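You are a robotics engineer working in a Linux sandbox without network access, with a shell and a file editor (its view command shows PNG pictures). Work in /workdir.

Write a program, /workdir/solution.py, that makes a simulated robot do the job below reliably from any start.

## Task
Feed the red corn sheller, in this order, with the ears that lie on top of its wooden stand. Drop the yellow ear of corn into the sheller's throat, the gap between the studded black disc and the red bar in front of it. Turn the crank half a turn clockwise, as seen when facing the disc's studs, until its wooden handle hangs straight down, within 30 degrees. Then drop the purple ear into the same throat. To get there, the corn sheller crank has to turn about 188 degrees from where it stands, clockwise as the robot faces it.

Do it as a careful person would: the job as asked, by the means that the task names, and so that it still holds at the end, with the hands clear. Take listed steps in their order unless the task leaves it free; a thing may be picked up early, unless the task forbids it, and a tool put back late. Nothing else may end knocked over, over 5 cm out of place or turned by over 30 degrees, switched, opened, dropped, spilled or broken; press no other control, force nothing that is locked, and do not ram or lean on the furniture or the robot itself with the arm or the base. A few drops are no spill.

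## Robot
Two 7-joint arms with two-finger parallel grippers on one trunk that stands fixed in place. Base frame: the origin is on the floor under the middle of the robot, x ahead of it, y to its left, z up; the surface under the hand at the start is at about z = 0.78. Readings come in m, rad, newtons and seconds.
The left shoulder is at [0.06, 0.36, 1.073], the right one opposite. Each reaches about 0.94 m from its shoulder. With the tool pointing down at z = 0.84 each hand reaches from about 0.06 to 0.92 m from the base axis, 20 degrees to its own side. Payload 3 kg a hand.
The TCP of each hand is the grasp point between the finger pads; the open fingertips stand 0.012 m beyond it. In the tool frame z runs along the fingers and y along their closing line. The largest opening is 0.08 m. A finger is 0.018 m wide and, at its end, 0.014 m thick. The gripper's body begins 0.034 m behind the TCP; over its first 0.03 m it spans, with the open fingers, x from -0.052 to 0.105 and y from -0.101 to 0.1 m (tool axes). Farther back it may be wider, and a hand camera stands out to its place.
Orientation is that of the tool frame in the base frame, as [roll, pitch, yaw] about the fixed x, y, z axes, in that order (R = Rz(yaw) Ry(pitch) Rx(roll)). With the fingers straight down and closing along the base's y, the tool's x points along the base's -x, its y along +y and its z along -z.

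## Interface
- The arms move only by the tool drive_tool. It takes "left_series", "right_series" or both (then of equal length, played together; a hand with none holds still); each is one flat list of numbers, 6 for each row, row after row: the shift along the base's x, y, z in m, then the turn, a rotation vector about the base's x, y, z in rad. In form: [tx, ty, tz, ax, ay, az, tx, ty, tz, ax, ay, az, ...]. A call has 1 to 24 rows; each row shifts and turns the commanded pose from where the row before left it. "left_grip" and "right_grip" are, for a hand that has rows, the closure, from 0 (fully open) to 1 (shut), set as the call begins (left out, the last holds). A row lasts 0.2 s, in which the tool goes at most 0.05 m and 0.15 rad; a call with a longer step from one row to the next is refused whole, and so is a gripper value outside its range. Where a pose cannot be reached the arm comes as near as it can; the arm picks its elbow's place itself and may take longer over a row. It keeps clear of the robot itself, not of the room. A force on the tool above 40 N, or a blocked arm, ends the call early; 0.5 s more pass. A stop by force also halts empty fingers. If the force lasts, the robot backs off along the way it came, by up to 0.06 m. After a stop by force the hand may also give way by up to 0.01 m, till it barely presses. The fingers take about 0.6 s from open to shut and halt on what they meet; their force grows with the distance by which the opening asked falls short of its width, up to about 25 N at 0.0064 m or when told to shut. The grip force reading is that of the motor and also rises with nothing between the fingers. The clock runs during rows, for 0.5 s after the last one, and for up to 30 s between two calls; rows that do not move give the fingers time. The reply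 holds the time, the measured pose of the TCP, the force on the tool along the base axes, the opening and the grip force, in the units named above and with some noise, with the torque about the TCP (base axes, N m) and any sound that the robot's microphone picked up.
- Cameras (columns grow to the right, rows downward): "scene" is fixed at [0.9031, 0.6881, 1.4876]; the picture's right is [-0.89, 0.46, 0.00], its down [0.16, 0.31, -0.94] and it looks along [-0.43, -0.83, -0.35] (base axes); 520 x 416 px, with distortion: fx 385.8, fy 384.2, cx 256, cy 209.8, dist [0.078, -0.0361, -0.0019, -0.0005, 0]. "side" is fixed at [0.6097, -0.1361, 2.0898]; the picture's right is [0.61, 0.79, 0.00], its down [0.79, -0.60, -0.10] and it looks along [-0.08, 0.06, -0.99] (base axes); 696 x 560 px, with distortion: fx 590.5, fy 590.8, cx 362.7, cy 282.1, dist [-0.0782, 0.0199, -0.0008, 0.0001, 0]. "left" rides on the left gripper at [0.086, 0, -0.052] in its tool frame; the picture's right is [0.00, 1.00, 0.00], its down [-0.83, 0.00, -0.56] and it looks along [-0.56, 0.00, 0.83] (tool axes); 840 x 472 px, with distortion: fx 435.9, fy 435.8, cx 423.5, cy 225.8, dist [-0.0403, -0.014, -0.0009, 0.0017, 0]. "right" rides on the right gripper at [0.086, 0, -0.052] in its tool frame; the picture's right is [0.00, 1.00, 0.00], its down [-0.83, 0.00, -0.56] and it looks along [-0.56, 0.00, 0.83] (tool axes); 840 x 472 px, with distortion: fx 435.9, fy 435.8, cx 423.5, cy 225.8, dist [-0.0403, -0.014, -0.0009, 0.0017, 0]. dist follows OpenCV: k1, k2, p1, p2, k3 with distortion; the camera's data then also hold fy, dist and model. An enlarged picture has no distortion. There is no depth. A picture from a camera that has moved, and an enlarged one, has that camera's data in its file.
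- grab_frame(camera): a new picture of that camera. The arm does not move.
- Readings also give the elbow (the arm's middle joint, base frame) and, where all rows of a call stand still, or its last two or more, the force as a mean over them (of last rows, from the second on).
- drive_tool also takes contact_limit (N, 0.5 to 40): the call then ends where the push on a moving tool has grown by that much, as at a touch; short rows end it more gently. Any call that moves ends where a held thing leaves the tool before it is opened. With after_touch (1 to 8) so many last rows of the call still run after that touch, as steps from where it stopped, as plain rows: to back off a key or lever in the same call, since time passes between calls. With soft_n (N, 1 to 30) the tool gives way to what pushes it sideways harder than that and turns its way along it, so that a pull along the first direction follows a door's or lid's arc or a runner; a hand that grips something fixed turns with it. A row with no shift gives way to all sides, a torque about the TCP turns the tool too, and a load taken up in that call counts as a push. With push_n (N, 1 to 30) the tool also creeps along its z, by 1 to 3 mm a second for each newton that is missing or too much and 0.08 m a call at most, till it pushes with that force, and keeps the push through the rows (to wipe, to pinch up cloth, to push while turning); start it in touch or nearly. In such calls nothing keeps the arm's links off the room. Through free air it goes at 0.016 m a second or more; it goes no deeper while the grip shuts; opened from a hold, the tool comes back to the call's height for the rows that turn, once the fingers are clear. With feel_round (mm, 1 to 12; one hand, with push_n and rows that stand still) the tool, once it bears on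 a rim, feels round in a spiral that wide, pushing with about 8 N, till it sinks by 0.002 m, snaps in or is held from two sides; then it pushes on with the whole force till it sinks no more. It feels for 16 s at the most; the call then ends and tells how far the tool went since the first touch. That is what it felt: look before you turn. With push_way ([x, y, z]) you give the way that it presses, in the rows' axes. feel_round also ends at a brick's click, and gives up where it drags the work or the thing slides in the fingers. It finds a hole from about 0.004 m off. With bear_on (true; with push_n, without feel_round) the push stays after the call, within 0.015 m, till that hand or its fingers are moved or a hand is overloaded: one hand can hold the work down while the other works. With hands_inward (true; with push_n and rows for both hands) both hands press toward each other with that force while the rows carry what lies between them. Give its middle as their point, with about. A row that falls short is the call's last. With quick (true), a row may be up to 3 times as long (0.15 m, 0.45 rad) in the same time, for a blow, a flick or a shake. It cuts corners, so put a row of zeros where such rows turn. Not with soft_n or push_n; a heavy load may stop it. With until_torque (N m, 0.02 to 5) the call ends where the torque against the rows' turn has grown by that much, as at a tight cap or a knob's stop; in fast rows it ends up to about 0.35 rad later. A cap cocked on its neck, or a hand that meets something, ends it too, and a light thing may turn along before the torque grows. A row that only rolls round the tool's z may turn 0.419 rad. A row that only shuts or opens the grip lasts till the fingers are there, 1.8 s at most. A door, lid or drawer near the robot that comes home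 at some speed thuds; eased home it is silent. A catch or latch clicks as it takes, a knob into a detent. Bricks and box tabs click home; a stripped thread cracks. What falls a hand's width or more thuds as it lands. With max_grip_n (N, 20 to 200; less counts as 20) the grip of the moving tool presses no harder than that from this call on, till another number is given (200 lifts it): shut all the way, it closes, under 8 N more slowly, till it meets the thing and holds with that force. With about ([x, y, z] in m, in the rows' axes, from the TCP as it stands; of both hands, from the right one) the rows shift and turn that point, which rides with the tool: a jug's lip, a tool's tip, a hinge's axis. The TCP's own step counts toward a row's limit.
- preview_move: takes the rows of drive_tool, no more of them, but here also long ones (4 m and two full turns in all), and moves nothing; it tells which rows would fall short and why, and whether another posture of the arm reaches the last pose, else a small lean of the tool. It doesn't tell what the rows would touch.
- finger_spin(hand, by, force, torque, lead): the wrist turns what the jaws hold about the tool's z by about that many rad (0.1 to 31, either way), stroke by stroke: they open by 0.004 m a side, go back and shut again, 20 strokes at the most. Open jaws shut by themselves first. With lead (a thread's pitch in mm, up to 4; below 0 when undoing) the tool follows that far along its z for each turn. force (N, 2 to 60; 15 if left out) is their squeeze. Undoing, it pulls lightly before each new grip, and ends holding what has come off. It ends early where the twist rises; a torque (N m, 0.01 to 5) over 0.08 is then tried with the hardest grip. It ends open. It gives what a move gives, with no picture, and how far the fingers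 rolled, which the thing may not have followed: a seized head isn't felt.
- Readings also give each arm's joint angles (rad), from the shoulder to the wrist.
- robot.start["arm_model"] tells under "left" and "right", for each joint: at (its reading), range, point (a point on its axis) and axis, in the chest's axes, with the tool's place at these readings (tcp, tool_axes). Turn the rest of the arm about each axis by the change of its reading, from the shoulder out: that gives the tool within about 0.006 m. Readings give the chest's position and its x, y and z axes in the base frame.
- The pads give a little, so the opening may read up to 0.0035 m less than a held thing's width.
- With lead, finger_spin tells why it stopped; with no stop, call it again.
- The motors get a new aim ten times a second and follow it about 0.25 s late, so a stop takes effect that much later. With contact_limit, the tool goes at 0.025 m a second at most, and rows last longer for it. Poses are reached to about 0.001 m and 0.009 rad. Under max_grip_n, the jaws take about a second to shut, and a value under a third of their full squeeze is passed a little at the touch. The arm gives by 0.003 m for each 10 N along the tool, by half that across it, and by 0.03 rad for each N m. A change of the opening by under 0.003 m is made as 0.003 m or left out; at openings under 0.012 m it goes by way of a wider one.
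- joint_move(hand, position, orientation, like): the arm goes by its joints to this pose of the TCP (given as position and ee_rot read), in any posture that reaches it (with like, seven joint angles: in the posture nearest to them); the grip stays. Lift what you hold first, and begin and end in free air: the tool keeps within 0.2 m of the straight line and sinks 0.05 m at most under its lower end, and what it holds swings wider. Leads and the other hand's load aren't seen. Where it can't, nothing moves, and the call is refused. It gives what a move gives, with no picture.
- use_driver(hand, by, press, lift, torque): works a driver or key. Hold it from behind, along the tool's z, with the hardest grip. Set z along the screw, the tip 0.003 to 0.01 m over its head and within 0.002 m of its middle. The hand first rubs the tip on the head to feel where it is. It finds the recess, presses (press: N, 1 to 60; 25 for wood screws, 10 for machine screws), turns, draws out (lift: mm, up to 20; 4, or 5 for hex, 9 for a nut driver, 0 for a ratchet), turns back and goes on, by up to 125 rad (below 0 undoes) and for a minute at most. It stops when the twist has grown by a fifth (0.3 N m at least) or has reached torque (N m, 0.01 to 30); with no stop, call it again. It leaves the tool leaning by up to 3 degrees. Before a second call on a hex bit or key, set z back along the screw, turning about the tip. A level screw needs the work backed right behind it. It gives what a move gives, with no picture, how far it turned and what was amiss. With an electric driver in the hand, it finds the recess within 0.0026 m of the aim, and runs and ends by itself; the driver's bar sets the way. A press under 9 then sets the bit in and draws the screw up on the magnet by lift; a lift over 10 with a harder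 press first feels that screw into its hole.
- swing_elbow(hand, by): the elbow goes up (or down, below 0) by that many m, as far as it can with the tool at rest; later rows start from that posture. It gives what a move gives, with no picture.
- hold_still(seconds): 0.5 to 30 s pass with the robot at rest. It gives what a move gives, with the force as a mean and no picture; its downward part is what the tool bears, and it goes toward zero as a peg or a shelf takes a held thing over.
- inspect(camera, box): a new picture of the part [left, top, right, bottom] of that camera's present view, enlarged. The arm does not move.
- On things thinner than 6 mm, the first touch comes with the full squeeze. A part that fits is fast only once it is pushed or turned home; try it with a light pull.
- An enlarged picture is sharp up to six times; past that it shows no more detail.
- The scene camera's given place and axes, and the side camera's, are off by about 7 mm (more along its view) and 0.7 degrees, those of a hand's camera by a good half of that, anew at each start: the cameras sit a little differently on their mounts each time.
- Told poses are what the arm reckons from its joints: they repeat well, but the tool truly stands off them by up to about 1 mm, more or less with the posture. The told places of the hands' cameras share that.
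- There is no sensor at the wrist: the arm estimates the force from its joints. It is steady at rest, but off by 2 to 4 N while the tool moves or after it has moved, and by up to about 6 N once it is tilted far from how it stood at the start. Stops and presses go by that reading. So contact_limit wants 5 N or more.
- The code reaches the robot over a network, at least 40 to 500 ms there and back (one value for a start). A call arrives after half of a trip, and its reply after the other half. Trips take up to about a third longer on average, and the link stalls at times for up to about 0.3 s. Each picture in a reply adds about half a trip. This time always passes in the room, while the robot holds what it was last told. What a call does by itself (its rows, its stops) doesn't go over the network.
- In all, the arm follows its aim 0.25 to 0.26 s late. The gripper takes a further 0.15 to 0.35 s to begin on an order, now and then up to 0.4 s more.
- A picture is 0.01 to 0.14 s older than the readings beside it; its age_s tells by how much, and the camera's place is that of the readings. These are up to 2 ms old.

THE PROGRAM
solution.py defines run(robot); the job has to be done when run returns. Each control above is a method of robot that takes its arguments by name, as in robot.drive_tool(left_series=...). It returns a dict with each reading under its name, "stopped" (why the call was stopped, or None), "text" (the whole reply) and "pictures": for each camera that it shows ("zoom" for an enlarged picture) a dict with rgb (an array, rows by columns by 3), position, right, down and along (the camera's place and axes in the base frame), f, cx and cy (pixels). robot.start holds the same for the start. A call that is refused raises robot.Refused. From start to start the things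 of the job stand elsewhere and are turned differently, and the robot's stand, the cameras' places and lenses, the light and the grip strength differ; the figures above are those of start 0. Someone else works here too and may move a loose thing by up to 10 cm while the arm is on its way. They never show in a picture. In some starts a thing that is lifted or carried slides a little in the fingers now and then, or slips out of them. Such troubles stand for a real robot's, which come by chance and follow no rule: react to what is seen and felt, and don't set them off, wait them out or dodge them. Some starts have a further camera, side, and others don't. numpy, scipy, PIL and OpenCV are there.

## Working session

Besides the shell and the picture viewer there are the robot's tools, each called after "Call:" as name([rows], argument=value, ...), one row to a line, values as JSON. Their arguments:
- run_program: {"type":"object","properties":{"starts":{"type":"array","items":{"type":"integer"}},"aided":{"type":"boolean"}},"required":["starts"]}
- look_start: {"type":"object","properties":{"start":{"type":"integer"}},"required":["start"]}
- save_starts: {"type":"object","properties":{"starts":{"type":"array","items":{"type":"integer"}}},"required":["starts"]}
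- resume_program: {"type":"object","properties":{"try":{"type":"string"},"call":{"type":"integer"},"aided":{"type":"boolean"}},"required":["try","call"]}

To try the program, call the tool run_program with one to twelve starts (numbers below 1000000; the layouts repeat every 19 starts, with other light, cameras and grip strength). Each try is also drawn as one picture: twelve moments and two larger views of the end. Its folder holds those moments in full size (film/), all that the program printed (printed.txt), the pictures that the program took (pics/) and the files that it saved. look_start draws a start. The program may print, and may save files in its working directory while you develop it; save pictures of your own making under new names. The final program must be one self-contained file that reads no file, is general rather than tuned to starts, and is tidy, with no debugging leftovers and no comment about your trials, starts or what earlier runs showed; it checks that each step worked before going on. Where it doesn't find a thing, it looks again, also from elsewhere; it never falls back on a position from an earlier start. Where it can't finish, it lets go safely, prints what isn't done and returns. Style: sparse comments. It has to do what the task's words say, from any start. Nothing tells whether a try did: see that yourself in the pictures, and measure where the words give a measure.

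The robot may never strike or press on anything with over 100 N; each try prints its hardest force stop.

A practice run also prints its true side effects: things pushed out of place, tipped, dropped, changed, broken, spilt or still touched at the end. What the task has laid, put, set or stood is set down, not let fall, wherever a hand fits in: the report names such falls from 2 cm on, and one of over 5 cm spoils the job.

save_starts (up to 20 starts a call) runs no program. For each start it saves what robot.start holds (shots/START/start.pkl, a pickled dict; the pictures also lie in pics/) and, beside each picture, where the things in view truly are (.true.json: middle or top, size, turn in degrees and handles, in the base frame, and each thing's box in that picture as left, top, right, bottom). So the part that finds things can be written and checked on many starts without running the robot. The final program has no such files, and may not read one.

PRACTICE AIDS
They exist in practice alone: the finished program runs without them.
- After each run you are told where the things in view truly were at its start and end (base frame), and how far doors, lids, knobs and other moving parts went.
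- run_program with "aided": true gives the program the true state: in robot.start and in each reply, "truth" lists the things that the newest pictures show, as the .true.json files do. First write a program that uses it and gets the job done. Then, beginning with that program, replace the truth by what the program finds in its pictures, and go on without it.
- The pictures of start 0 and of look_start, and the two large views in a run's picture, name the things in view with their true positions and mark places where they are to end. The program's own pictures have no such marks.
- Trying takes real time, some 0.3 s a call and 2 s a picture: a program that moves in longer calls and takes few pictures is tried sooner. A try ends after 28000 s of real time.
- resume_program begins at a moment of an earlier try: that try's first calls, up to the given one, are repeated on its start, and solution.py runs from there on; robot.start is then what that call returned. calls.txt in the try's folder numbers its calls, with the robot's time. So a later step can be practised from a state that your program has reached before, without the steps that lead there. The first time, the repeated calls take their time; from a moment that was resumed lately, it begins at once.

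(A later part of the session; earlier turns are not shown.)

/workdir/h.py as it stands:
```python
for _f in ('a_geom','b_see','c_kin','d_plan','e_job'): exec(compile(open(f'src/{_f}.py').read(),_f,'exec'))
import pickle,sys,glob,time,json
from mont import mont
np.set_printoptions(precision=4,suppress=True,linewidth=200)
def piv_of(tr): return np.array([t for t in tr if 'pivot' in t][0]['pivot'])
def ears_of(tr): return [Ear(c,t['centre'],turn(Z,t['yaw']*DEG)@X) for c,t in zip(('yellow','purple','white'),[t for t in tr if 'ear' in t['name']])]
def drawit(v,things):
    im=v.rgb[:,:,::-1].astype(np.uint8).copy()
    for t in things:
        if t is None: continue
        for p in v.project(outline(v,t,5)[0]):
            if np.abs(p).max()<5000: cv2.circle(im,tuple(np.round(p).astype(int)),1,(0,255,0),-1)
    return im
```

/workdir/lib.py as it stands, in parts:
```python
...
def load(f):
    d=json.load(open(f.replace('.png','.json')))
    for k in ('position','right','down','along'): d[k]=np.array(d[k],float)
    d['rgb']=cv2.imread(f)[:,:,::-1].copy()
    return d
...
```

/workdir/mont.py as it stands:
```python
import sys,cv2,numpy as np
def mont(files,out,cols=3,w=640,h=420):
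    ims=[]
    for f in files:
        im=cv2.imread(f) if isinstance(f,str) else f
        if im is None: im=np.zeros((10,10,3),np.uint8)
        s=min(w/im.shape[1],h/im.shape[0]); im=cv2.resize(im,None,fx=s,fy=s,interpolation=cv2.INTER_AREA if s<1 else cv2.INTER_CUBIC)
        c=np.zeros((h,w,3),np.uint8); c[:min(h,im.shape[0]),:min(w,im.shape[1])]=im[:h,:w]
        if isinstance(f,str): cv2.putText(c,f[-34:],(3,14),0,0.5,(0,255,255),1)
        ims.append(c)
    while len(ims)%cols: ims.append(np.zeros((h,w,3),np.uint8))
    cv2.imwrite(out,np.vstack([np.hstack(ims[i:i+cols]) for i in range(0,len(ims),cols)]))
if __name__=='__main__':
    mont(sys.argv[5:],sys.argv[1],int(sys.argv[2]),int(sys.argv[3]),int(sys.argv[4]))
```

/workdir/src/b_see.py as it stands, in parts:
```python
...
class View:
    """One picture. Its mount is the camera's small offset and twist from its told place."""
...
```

Call:
run_program(starts=[0,1,2,3,4,5], aided=true)

```text
start 0: the program ran to its end; ended at 75 s after 51 calls; force stops 1, the hardest at 45 N; side effects: none; picture: runs/008_start0/film.png
truly, at the start (base frame, m): dried corn ear middle [0.331, -0.137, 0.799], turned 54.0 degrees; corn sheller's throat top [0.575, -0.18, 0.985], turned 0.0 degrees; corn sheller crank middle [0.641, -0.177, 1.022], turned to 172.0 degrees (shut 0.0, open 360.0); dried corn ear middle [0.468, 0.068, 0.799], turned -54.0 degrees
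truly, at the end (base frame, m): dried corn ear middle [0.58, -0.184, 1.008], turned 89.0 degrees; corn sheller's throat top [0.575, -0.18, 0.985], turned 0.0 degrees; corn sheller crank middle [0.641, -0.176, 1.022], turned to 170.4 degrees (shut 0.0, open 360.0); dried corn ear middle [0.468, 0.068, 0.799], turned -54.0 degrees
truly, parts that move: corn sheller crank turns from 0 (shut) to 360 (open) degrees: 172 at the start, 170.4 to 172 on the way, 170.4 at the end
],x[-0.002 -1.     0.004]) w=0.039 F=[-1.  -0.3 -1.6]  
    [view 7 right]
  in_hand -> Ear(yellow,[-0.008 -0.     0.001],[-0.999 -0.034 -0.038])   TRUE [-0.008  0.     0.   ]t5
  plan_release -> P([-0.052 -0.008  0.061],z[ 0.174 -0.037 -0.984],x[ 0.029 -0.999  0.043]) 
  go -> True right t=40.0 P([-0.052 -0.008  0.135],z[ 0.175 -0.032 -0.984],x[ 0.026 -0.999  0.037]) w=0.039 F=[-0.4  0.7 -1.5]  
  go -> True right t=43.6 P([-0.052 -0.008  0.061],z[ 0.17  -0.034 -0.985],x[ 0.031 -0.999  0.04 ]) w=0.039 F=[-0.4  0.4 -1.1]  
  grip -> 0.048 right t=44.8 P([-0.052 -0.008  0.061],z[ 0.17  -0.034 -0.985],x[ 0.031 -0.999  0.04 ]) w=0.0479 F=[-0.4  0.5  0.5]  
  go -> True right t=47.5 P([-0.052 -0.009  0.136],z[ 0.17  -0.035 -0.985],x[ 0.034 -0.999  0.041]) w=0.0479 F=[-0.5  0.3 -0.1]  
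  grip -> 0.076 right t=48.7 P([-0.052 -0.009  0.136],z[ 0.17  -0.034 -0.985],x[ 0.032 -0.999  0.04 ]) w=0.0758 F=[-0.8  0.4  0. ]  
  grip -> 0.080 right t=49.7 P([-0.052 -0.009  0.136],z[ 0.17  -0.034 -0.985],x[ 0.032 -0.999  0.04 ]) w=0.08 F=[-0.4  0.3  0. ]  
try_feeding -> None 
  travel -> None right t=54.9 P([-0.048 -0.     0.218],z[-0.262 -0.002 -0.965],x[-0.965 -0.003  0.262]) w=0.08 F=[1.  0.7 0.2]  
  [view 8 right]
  spot_ear -> Ear(yellow,[-0.015 -0.005  0.003],[ 0.204  0.847 -0.492]) match [0.738,1.000]  TRUE [-0.02  -0.005  0.009]y89.0t93 crank-8.1 [-0.132  0.247 -0.2  ]y-54.0t1
find_ear -> Ear(yellow,[-0.015 -0.005  0.003],[ 0.204  0.847 -0.492]) 
  travel -> None right t=62.7 P([ 0.168 -0.035  0.24 ],z[ 0.245  0.515 -0.822],x[ 0.969 -0.125  0.211]) w=0.08 F=[-1.3 -0.5  0.5]  
  [view 9 scene]
  [view 10 right]
  read_crank -> None -5.9  TRUE [-0.02  -0.005  0.009]y89.0t93 crank-8.1 [-0.132  0.247 -0.2  ]y-54.0t1
try_turning -> None 
  travel -> None right t=65.8 P([ 0.168 -0.04   0.24 ],z[ 0.239  0.518 -0.821],x[ 0.971 -0.126  0.203]) w=0.08 F=[-1.3 -1.8  0.8]  
  [view 11 scene]
  [view 12 right]
  read_crank -> None -63.0  TRUE [-0.02  -0.005  0.009]y89.0t93 crank-8.1 [-0.132  0.247 -0.2  ]y-54.0t1
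try_turning -> None 
    go -> False right t=70.0 P([0.169 0.081 0.185],z[ 0.262  0.49  -0.831],x[ 0.965 -0.108  0.241]) w=0.0754 F=[-2.  -0.4  1.4] stopped in row 3 (right hand): the force on the tool passed its limit at 45 N (the readings are from after the stop); the commanded pose is now the measured one 
Stopped: the right hand didn't get where it was sent. Not done: turn the crank till its handle hangs down; drop the purple ear into the throat.
cpu 8.165623546

start 1: the program ran to its end; ended at 66 s after 35 calls; force stops 0; side effects: none; picture: runs/008_start1/film.png
truly, at the start (base frame, m): dried corn ear middle [0.369, 0.005, 0.799], turned -1.0 degrees; corn sheller's throat top [0.575, -0.08, 0.985], turned 0.0 degrees; corn sheller crank middle [0.641, -0.077, 1.022], turned to 172.0 degrees (shut 0.0, open 360.0); dried corn ear middle [0.455, 0.24, 0.799], turned 82.0 degrees
truly, at the end (base frame, m): dried corn ear middle [0.58, -0.079, 1.008], turned 89.0 degrees; corn sheller's throat top [0.575, -0.08, 0.985], turned 0.0 degrees; corn sheller crank middle [0.641, -0.077, 1.022], turned to 172.0 degrees (shut 0.0, open 360.0); dried corn ear middle [0.455, 0.24, 0.799], turned 82.0 degrees
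truly, parts that move: corn sheller crank turns from 0 (shut) to 360 (open) degrees: 172 at the start, 172 to 172 on the way, 172 at the end
4 -0.15 ],z[ 0.     0.001 -1.   ],x[-1.     0.007  0.   ]) w=0.076 F=[-0.6  0.   1. ]  
    [view 5 left]
  still_there -> Ear(yellow,[-0.229  0.084 -0.2  ],[ 1.    -0.015 -0.001]) match [0.860,1.000]  TRUE [-0.231  0.085 -0.202]y-1.0t1 crank-8.0 [-0.145  0.32  -0.202]y82.0t1
  go -> True left t=33.7 P([-0.237  0.084 -0.201],z[ 0.002 -0.002 -1.   ],x[-1.     0.007 -0.002]) w=0.076 F=[-2.3  2.5  0.8]  
    [view 6 left]
  still_there -> Ear(yellow,[-0.229  0.082 -0.2  ],[ 0.999 -0.043  0.   ]) match [0.757,0.870]  TRUE [-0.231  0.085 -0.202]y-1.0t1 crank-8.0 [-0.145  0.32  -0.202]y82.0t1
  grip -> 0.039 left t=35.9 P([-0.237  0.084 -0.201],z[ 0.003  0.001 -1.   ],x[-1.     0.007 -0.003]) w=0.0387 F=[-1.4  2.7  1.1]  
  go -> True left t=38.0 P([-0.271  0.085 -0.059],z[ 0.    -0.004 -1.   ],x[-1.    -0.004  0.   ]) w=0.0387 F=[-0.9  4.2 -3.5]  
  plan_carry -> [[P([-0.271  0.085  0.135],z[ 0.    -0.004 -1.   ],x[-1.    -0.004  0.   ]),P([-0.047 -0.008  0.135],z[ 0.087 -0.    -0.996],x[-0.003 -1.    -0.   ])],1] 
  go -> True left t=44.1 P([-0.045 -0.007  0.134],z[ 0.09  -0.001 -0.996],x[-0.003 -1.     0.001]) w=0.0387 F=[-1.5  1.3  0.2]  
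    [view 7 left]
  in_hand -> Ear(yellow,[-0.006  0.    -0.002],[-0.995 -0.019  0.097])   TRUE [-0.006  0.     0.001]t5
  plan_release -> P([-0.048 -0.005  0.063],z[ 0.173  0.097 -0.98 ],x[ 0.032 -0.995 -0.093]) 
  go -> True left t=46.4 P([-0.048 -0.007  0.135],z[ 0.174  0.098 -0.98 ],x[ 0.032 -0.995 -0.094]) w=0.0387 F=[-1.3  1.7 -0.6]  
  go -> True left t=50.1 P([-0.048 -0.005  0.064],z[ 0.175  0.096 -0.98 ],x[ 0.032 -0.995 -0.092]) w=0.0387 F=[-0.7  0.1 -0.6]  
  grip -> 0.048 left t=51.5 P([-0.048 -0.005  0.064],z[ 0.175  0.096 -0.98 ],x[ 0.032 -0.995 -0.092]) w=0.0477 F=[-0.6  0.8  1.5]  
  go -> True left t=54.8 P([-0.048 -0.005  0.135],z[ 0.175  0.096 -0.98 ],x[ 0.032 -0.995 -0.092]) w=0.0477 F=[-1.3  0.4  1. ]  
  grip -> 0.076 left t=56.1 P([-0.048 -0.005  0.135],z[ 0.175  0.096 -0.98 ],x[ 0.032 -0.995 -0.092]) w=0.076 F=[-1.6  0.5  0.9]  
  grip -> 0.080 left t=57.2 P([-0.048 -0.005  0.135],z[ 0.175  0.096 -0.98 ],x[ 0.032 -0.995 -0.092]) w=0.0797 F=[-1.4  0.3  0.8]  
try_feeding -> None 
    go -> False left t=62.7 P([-0.05   0.     0.257],z[-0.194 -0.031 -0.981],x[-0.951 -0.238  0.196]) w=0.0797 F=[-2.9  0.9  0. ]  
Stopped: the left hand didn't get where it was sent. Not done: drop the yellow ear into the throat; turn the crank till its handle hangs down; drop the purple ear into the throat.
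cpu 6.443058303

start 2: the program ran to its end; ended at 146 s after 82 calls; force stops 0; side effects: none; picture: runs/008_start2/film.png
truly, at the start (base frame, m): dried corn ear middle [0.333, -0.041, 0.799], turned -90.0 degrees; corn sheller's throat top [0.575, -0.13, 0.985], turned 0.0 degrees; corn sheller crank middle [0.641, -0.127, 1.022], turned to 172.0 degrees (shut 0.0, open 360.0); dried corn ear middle [0.436, 0.253, 0.799], turned 145.0 degrees
truly, at the end (base frame, m): dried corn ear middle [0.581, -0.126, 1.008], turned -89.0 degrees; corn sheller's throat top [0.575, -0.13, 0.985], turned 0.0 degrees; corn sheller crank middle [0.641, -0.133, 0.978], turned to 353.1 degrees (shut 0.0, open 360.0); dried corn ear middle [0.553, -0.131, 1.038], turned 96.0 degrees
truly, parts that move: corn sheller crank turns from 0 (shut) to 360 (open) degrees: 172 at the start, 172 to 353.1 on the way, 353.1 at the end
7   0.388 -0.15 ],z[-0.004 -0.002 -1.   ],x[-0.817  0.577  0.002]) w=0.076 F=[0.3 0.  0.4]  
    [view 14 left]
  still_there -> Ear(purple,[-0.165  0.383 -0.201],[-0.81   0.586 -0.   ]) match [0.646,1.000]  TRUE [-0.02   0.005  0.008]y-89.0t90 crank173.1 [-0.165  0.384 -0.201]y145.0t1 [ 0.099  0.33  -0.201]y-90.0t1
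  go -> True left t=117.1 P([-0.171  0.388 -0.2  ],z[-0.001  0.002 -1.   ],x[-0.814  0.581  0.002]) w=0.076 F=[-0.5  0.5  0.2]  
    [view 15 left]
  still_there -> Ear(purple,[-0.165  0.383 -0.201],[-0.818  0.575 -0.001]) match [0.595,0.761]  TRUE [-0.02   0.005  0.008]y-89.0t90 crank173.1 [-0.165  0.384 -0.201]y145.0t1 [ 0.099  0.33  -0.201]y-90.0t1
  grip -> 0.038 left t=119.3 P([-0.171  0.388 -0.2  ],z[-0.001  0.002 -1.   ],x[-0.814  0.581  0.002]) w=0.0383 F=[-0.7  0.4  0.1]  
  go -> True left t=121.4 P([-0.195  0.406 -0.061],z[ 0.005 -0.002 -1.   ],x[-0.824  0.566 -0.005]) w=0.0383 F=[ 1.8  0.2 -2.2]  
  plan_carry -> [[P([-0.195  0.406  0.135],z[ 0.005 -0.002 -1.   ],x[-0.824  0.566 -0.005]),P([-0.047  0.008  0.135],z[ 0.087 -0.    -0.996],x[0.003 1.    0.   ])],1] 
  go -> True left t=126.5 P([-0.046  0.008  0.135],z[ 0.089  0.006 -0.996],x[0.006 1.    0.007]) w=0.0383 F=[ 1.   0.6 -2.4]  
    [view 16 left]
  in_hand -> Ear(purple,[-0.008 -0.002  0.002],[ 0.995 -0.001  0.104])   TRUE [-0.007 -0.     0.001]t5
  plan_release -> P([-0.047  0.008  0.064],z[ 0.173  0.104 -0.979],x[-0.013  0.995  0.103]) 
  go -> True left t=127.9 P([-0.047  0.008  0.135],z[ 0.17   0.097 -0.981],x[-0.014  0.995  0.096]) w=0.0383 F=[ 1.1  0.4 -2. ]  
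  go -> True left t=131.6 P([-0.046  0.009  0.064],z[ 0.175  0.106 -0.979],x[-0.014  0.994  0.105]) w=0.0383 F=[ 0.8 -1.4 -1.8]  
  grip -> 0.047 left t=133.4 P([-0.047  0.009  0.065],z[ 0.173  0.106 -0.979],x[-0.014  0.994  0.105]) w=0.0473 F=[ 0.7 -1.2 -0.7]  
  go -> True left t=136.3 P([-0.047  0.009  0.135],z[ 0.173  0.104 -0.979],x[-0.014  0.995  0.103]) w=0.0473 F=[ 0.1  1.  -2.2]  
  grip -> 0.076 left t=137.6 P([-0.047  0.009  0.134],z[ 0.173  0.106 -0.979],x[-0.014  0.994  0.105]) w=0.0763 F=[ 0.   0.1 -1.8]  
  grip -> 0.080 left t=139.0 P([-0.047  0.009  0.134],z[ 0.173  0.106 -0.979],x[-0.014  0.994  0.105]) w=0.08 F=[ 0.   0.1 -1.8]  
try_feeding -> None 
    go -> False left t=142.1 P([-0.049  0.008  0.259],z[ 0.122  0.133 -0.984],x[-0.202  0.974  0.107]) w=0.08 F=[-0.3  1.2 -0.9]  
Stopped: the left hand didn't get where it was sent. Not done: drop the purple ear into the throat.
cpu 7.531733858

start 3: the program ran to its end; ended at 134 s after 82 calls; force stops 0; side effects: none; picture: runs/008_start3/film.png
truly, at the start (base frame, m): dried corn ear middle [0.338, -0.092, 0.799], turned -95.0 degrees; corn sheller's throat top [0.575, -0.13, 0.985], turned 0.0 degrees; corn sheller crank middle [0.641, -0.127, 1.022], turned to 172.0 degrees (shut 0.0, open 360.0); dried corn ear middle [0.429, 0.11, 0.799], turned 174.0 degrees
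truly, at the end (base frame, m): dried corn ear middle [0.581, -0.128, 1.008], turned -89.0 degrees; corn sheller's throat top [0.575, -0.13, 0.985], turned 0.0 degrees; corn sheller crank middle [0.641, -0.131, 0.978], turned to 358.7 degrees (shut 0.0, open 360.0); dried corn ear middle [0.555, -0.135, 1.036], turned 93.0 degrees
truly, parts that move: corn sheller crank turns from 0 (shut) to 360 (open) degrees: 172 at the start, 171.9 to 358.7 on the way, 358.7 at the end
 -0.15 ],z[ 0.002  0.001 -1.   ],x[-0.994  0.111 -0.002]) w=0.076 F=[-2.6 -0.2  0.7]  
    [view 14 left]
  still_there -> Ear(purple,[-0.169  0.239 -0.201],[-0.991  0.133  0.001]) match [0.667,1.000]  TRUE [-0.019  0.003  0.007]y-89.0t90 crank178.6 [-0.171  0.241 -0.202]y174.0t1 [ 0.142  0.281 -0.202]y-90.0t1
  go -> True left t=106.7 P([-0.176  0.241 -0.2  ],z[ 0.004  0.001 -1.   ],x[-0.994  0.113 -0.004]) w=0.076 F=[-1.9 -1.1  2.4]  
    [view 15 left]
  still_there -> Ear(purple,[-0.169  0.239 -0.2  ],[-0.992  0.129  0.   ]) match [0.748,0.773]  TRUE [-0.019  0.003  0.007]y-89.0t90 crank178.6 [-0.171  0.241 -0.202]y174.0t1 [ 0.142  0.281 -0.202]y-90.0t1
  grip -> 0.038 left t=109.0 P([-0.176  0.241 -0.2  ],z[ 0.004 -0.    -1.   ],x[-0.994  0.111 -0.004]) w=0.0382 F=[-4.  -0.1  7. ]  
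  go -> True left t=111.0 P([-0.209  0.243 -0.06 ],z[-0.004  0.006 -1.   ],x[-0.994  0.111  0.005]) w=0.0382 F=[-2.7 -1.4 -3.3]  
  plan_carry -> [[P([-0.209  0.243  0.135],z[-0.004  0.006 -1.   ],x[-0.994  0.111  0.005]),P([-0.047  0.008  0.135],z[ 0.087 -0.001 -0.996],x[ 0.008  1.    -0.   ])],1] 
  go -> True left t=115.6 P([-0.047  0.009  0.135],z[ 0.078 -0.003 -0.997],x[ 0.012  1.    -0.002]) w=0.0382 F=[-2.2 -1.4 -0.3]  
    [view 16 left]
  in_hand -> Ear(purple,[-0.005 -0.002  0.013],[ 0.975  0.032 -0.222])   TRUE [-0.005 -0.     0.001]t5
  plan_release -> P([-0.046  0.008  0.072],z[ 0.251 -0.224 -0.942],x[ 0.034  0.974 -0.223]) 
  go -> True left t=117.0 P([-0.045  0.009  0.135],z[ 0.25  -0.225 -0.942],x[ 0.029  0.974 -0.225]) w=0.0382 F=[-0.7 -1.7 -1.1]  
  go -> True left t=120.2 P([-0.046  0.007  0.071],z[ 0.251 -0.217 -0.943],x[ 0.038  0.976 -0.214]) w=0.0382 F=[-2.3 -1.  -0.9]  
  grip -> 0.047 left t=121.7 P([-0.046  0.007  0.071],z[ 0.251 -0.217 -0.943],x[ 0.038  0.976 -0.214]) w=0.0473 F=[-1.8 -1.2  0.6]  
  go -> True left t=124.5 P([-0.045  0.008  0.135],z[ 0.253 -0.217 -0.943],x[ 0.038  0.976 -0.214]) w=0.0473 F=[ 0.  -0.9  0.8]  
  grip -> 0.076 left t=125.7 P([-0.045  0.008  0.135],z[ 0.253 -0.217 -0.943],x[ 0.038  0.976 -0.214]) w=0.0762 F=[-0.1 -0.8  0.7]  
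  grip -> 0.080 left t=126.9 P([-0.045  0.008  0.135],z[ 0.253 -0.217 -0.943],x[ 0.038  0.976 -0.214]) w=0.08 F=[-0.1 -0.8  0.7]  
try_feeding -> None 
    go -> False left t=130.8 P([-0.049  0.005  0.259],z[ 0.017  0.01  -1.   ],x[-0.761  0.648 -0.007]) w=0.08 F=[-1.3 -0.9 -0.5]  
Stopped: the left hand didn't get where it was sent. Not done: drop the purple ear into the throat.
cpu 7.623194845

start 4: the program ran to its end; ended at 67 s after 35 calls; force stops 0; side effects: none; picture: runs/008_start4/film.png
truly, at the start (base frame, m): dried corn ear middle [0.462, -0.057, 0.799], turned -74.0 degrees; corn sheller's throat top [0.625, -0.08, 0.985], turned 0.0 degrees; corn sheller crank middle [0.691, -0.077, 1.022], turned to 172.0 degrees (shut 0.0, open 360.0); dried corn ear middle [0.534, 0.271, 0.799], turned -176.0 degrees
truly, at the end (base frame, m): dried corn ear middle [0.63, -0.074, 1.008], turned -89.0 degrees; corn sheller's throat top [0.625, -0.08, 0.985], turned 0.0 degrees; corn sheller crank middle [0.691, -0.077, 1.022], turned to 172.0 degrees (shut 0.0, open 360.0); dried corn ear middle [0.534, 0.271, 0.799], turned -176.0 degrees
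truly, parts that move: corn sheller crank turns from 0 (shut) to 360 (open) degrees: 172 at the start, 172 to 172 on the way, 172 at the end
=[-0.7 -0.4  0.1]  
    [view 5 left]
  still_there -> Ear(yellow,[-0.187  0.022 -0.2  ],[ 0.284 -0.959 -0.001]) match [0.839,1.000]  TRUE [-0.188  0.023 -0.199]y-74.0t1 crank-8.0 [-0.116  0.351 -0.199]y-176.0t1 [ 0.141  0.28  -0.199]y-90.0t1
  go -> True left t=35.3 P([-0.198  0.057 -0.2  ],z[ 0.002 -0.001 -1.   ],x[-0.291  0.957 -0.002]) w=0.0759 F=[-1.3 -0.2 -2.2]  
    [view 6 left]
  still_there -> Ear(yellow,[-0.187  0.02  -0.2  ],[ 0.282 -0.959 -0.001]) match [0.887,0.750]  TRUE [-0.188  0.023 -0.199]y-74.0t1 crank-8.0 [-0.116  0.351 -0.199]y-176.0t1 [ 0.141  0.28  -0.199]y-90.0t1
  grip -> 0.040 left t=37.8 P([-0.198  0.057 -0.2  ],z[ 0.002 -0.001 -1.   ],x[-0.291  0.957 -0.002]) w=0.0398 F=[-1.9 -0.4 -2.2]  
  go -> True left t=40.0 P([-0.2    0.06  -0.059],z[ 0.002  0.    -1.   ],x[-0.291  0.957  0.   ]) w=0.0398 F=[-1.5  0.6 -2.6]  
  plan_carry -> [[P([-0.2    0.06   0.135],z[ 0.002  0.    -1.   ],x[-0.291  0.957  0.   ]),P([-0.047  0.036  0.135],z[ 0.087  0.    -0.996],x[-0.002  1.    -0.   ])],-1] 
  go -> True left t=44.1 P([-0.047  0.036  0.135],z[ 0.082 -0.    -0.997],x[0.004 1.    0.   ]) w=0.0398 F=[-0.3  0.2 -2.5]  
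    [view 7 left]
  in_hand -> Ear(yellow,[-0.035 -0.001  0.013],[-0.963 -0.003  0.27 ])   TRUE [-0.035 -0.    -0.002]t5
  plan_release -> P([-0.052  0.037  0.058],z[ 0.084 -0.27  -0.959],x[ 0.019  0.963 -0.269]) 
  go -> True left t=46.6 P([-0.052  0.036  0.134],z[ 0.086 -0.271 -0.959],x[ 0.017  0.963 -0.271]) w=0.0398 F=[-1.3  1.  -1. ]  
  go -> True left t=51.4 P([-0.052  0.038  0.059],z[ 0.086 -0.271 -0.959],x[ 0.017  0.963 -0.271]) w=0.0398 F=[-1.5 -0.9 -1.5]  
  grip -> 0.049 left t=52.7 P([-0.052  0.038  0.06 ],z[ 0.086 -0.271 -0.959],x[ 0.017  0.963 -0.271]) w=0.0488 F=[-1.5  0.8 -0.6]  
  go -> True left t=56.1 P([-0.052  0.038  0.136],z[ 0.086 -0.271 -0.959],x[ 0.017  0.963 -0.271]) w=0.0488 F=[-0.5  0.9 -2.7]  
  grip -> 0.076 left t=57.4 P([-0.052  0.038  0.136],z[ 0.086 -0.271 -0.959],x[ 0.017  0.963 -0.271]) w=0.0759 F=[-0.6  0.9 -2.6]  
  grip -> 0.080 left t=58.6 P([-0.052  0.038  0.136],z[ 0.086 -0.271 -0.959],x[ 0.017  0.963 -0.271]) w=0.0799 F=[-0.6  0.9 -2.6]  
try_feeding -> None 
    go -> False left t=63.1 P([-0.051  0.016  0.262],z[-0.063 -0.048 -0.997],x[-0.779  0.627  0.019]) w=0.0799 F=[-0.2  0.7 -0.7]  
Stopped: the left hand didn't get where it was sent. Not done: drop the yellow ear into the throat; turn the crank till its handle hangs down; drop the purple ear into the throat.
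cpu 6.344520939

start 5: the program ran to its end; ended at 69 s after 45 calls; force stops 0; side effects: none; picture: runs/008_start5/film.png
truly, at the start (base frame, m): dried corn ear middle [0.335, -0.063, 0.799], turned -151.0 degrees; corn sheller's throat top [0.575, -0.13, 0.985], turned 0.0 degrees; corn sheller crank middle [0.641, -0.127, 1.022], turned to 172.0 degrees (shut 0.0, open 360.0); dried corn ear middle [0.397, 0.187, 0.799], turned -79.0 degrees
truly, at the end (base frame, m): dried corn ear middle [0.58, -0.124, 1.008], turned -89.0 degrees; corn sheller's throat top [0.575, -0.13, 0.985], turned 0.0 degrees; corn sheller crank middle [0.641, -0.126, 1.022], turned to 171.0 degrees (shut 0.0, open 360.0); dried corn ear middle [0.397, 0.187, 0.799], turned -79.0 degrees
truly, parts that move: corn sheller crank turns from 0 (shut) to 360 (open) degrees: 172 at the start, 170.7 to 172 on the way, 171 at the end
384 F=[ 0.1 -0.5 -1.5]  
  plan_carry -> [[P([-0.3    0.047  0.135],z[-0.     0.004 -1.   ],x[-0.871 -0.491 -0.002]),P([-0.047 -0.008  0.135],z[ 0.087 -0.    -0.996],x[-0.005 -1.     0.   ])],-1] 
  go -> True right t=40.5 P([-0.046 -0.008  0.135],z[ 0.086 -0.    -0.996],x[-0.005 -1.     0.   ]) w=0.0384 F=[ 0.2 -0.6 -1. ]  
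    [view 7 right]
  in_hand -> Ear(yellow,[-0.007 -0.001  0.001],[ 1.    -0.    -0.015])   TRUE [-0.01   0.     0.001]t5
  plan_release -> P([-0.049 -0.007  0.061],z[ 0.174  0.014 -0.985],x[-0.003 -1.    -0.014]) 
  go -> True right t=41.4 P([-0.05  -0.007  0.135],z[ 0.177  0.016 -0.984],x[ 0.004 -1.    -0.016]) w=0.0384 F=[ 0.8  0.3 -0.7]  
  go -> True right t=45.0 P([-0.049 -0.007  0.062],z[ 0.177  0.013 -0.984],x[-0.007 -1.    -0.014]) w=0.0384 F=[ 0.2  0.4 -0.3]  
  grip -> 0.047 right t=46.3 P([-0.049 -0.007  0.062],z[ 0.177  0.014 -0.984],x[-0.007 -1.    -0.016]) w=0.0474 F=[ 0.3 -0.3  1.1]  
  go -> True right t=49.1 P([-0.049 -0.007  0.135],z[ 0.175  0.014 -0.984],x[-0.007 -1.    -0.016]) w=0.0474 F=[2.3 0.6 0.5]  
  grip -> 0.076 right t=50.3 P([-0.05  -0.007  0.135],z[ 0.175  0.014 -0.984],x[-0.007 -1.    -0.016]) w=0.0762 F=[2.1 0.7 0.5]  
  grip -> 0.080 right t=51.5 P([-0.049 -0.007  0.135],z[ 0.175  0.013 -0.985],x[-0.007 -1.    -0.014]) w=0.08 F=[2.1 0.6 0.4]  
try_feeding -> None 
  travel -> None right t=56.7 P([-0.048  0.     0.218],z[-0.262 -0.    -0.965],x[-0.965  0.001  0.262]) w=0.08 F=[ 0.8 -0.5  1.2]  
  [view 8 right]
  spot_ear -> Ear(yellow,[-0.014  0.004 -0.011],[-0.029 -0.983  0.18 ]) match [0.784,0.999]  TRUE [-0.021  0.006  0.007]y-89.0t48 crank-8.0 [-0.204  0.317 -0.202]y-79.0t1
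find_ear -> Ear(yellow,[-0.014  0.004 -0.011],[-0.029 -0.983  0.18 ]) 
  travel -> None right t=64.5 P([ 0.167 -0.036  0.239],z[ 0.248  0.516 -0.82 ],x[ 0.969 -0.133  0.209]) w=0.08 F=[ 2.  -0.7  0.8]  
  [view 9 scene]
  [view 10 right]
  read_crank -> None -58.1  TRUE [-0.021  0.006  0.007]y-89.0t48 crank-8.0 [-0.204  0.317 -0.202]y-79.0t1
try_turning -> None 
    go -> False right t=68.4 P([0.168 0.073 0.192],z[ 0.27   0.504 -0.821],x[ 0.963 -0.125  0.241]) w=0.0749 F=[10.5  8.5 34.2]  
Stopped: the right hand didn't get where it was sent. Not done: turn the crank till its handle hangs down; drop the purple ear into the throat.
  go -> False right t=69.4 P([0.169 0.069 0.236],z[ 0.249  0.514 -0.821],x[ 0.969 -0.135  0.209]) w=0.08 F=[ 1.3  0.4 -1.1]  
The hands aren't back at rest: the right hand can't rise.
cpu 7.698441018
```

```bash
cd /workdir && cat >> h.py <<'EOF'
def logs(pat):
    for f in sorted(glob.glob(f'runs/{pat}/log.pkl')):
        L=pickle.load(open(f,'rb'))
        for i,d in enumerate(L['views']):
            yield f.split('/')[1],i,d,L
def masks(v):
    P=v.paints; return (np.dstack([P['white']*0,P['yellow'],P['purple']])*255).astype(np.uint8)
def bgr(v): return v.rgb[:,:,::-1].astype(np.uint8).copy()
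EOF
cat > t13.py <<'EOF'
from h import *
ims=[]
for n,i,d,L in logs(sys.argv[1]):
    if d['tag'].endswith(sys.argv[2]):
        v=View(d['cam'],d,L['mounts'][d['cam']]); im=bgr(v); cv2.putText(im,f'{n} {i}',(5,25),0,0.9,(0,255,255),2); ims+=[im,masks(v)]
mont(ims,'v/a.png',4 if len(ims)<21 else 6,*((490,280) if len(ims)<21 else (330,186)))
EOF
python3 t13.py '008*' in_hand
```

```text
(no output)
```

View /workdir/v/a.png

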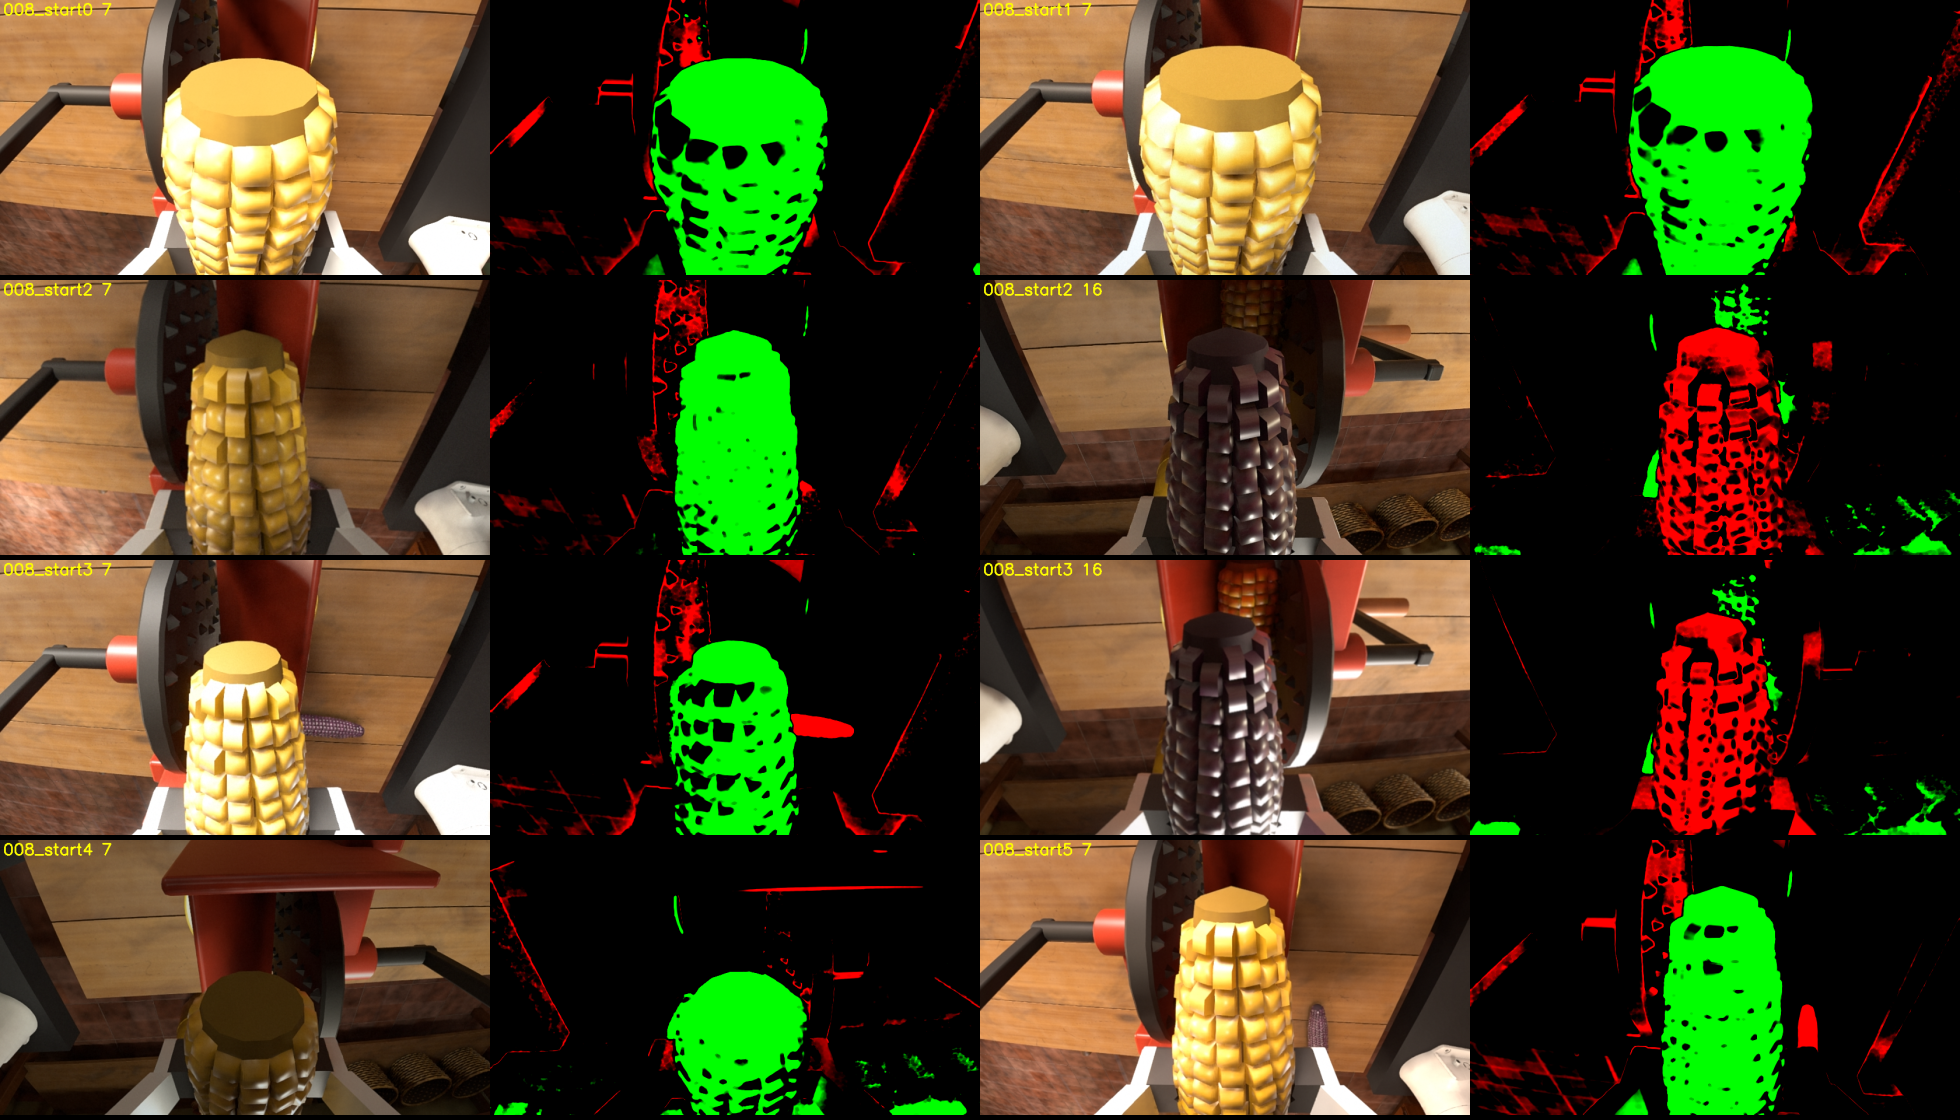

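```bash
cd /workdir && python3 t13.py '008*' still_there; cp v/a.png v/b.png; python3 t13.py '00[78]*' find_ear
```

```text
(no output)
```

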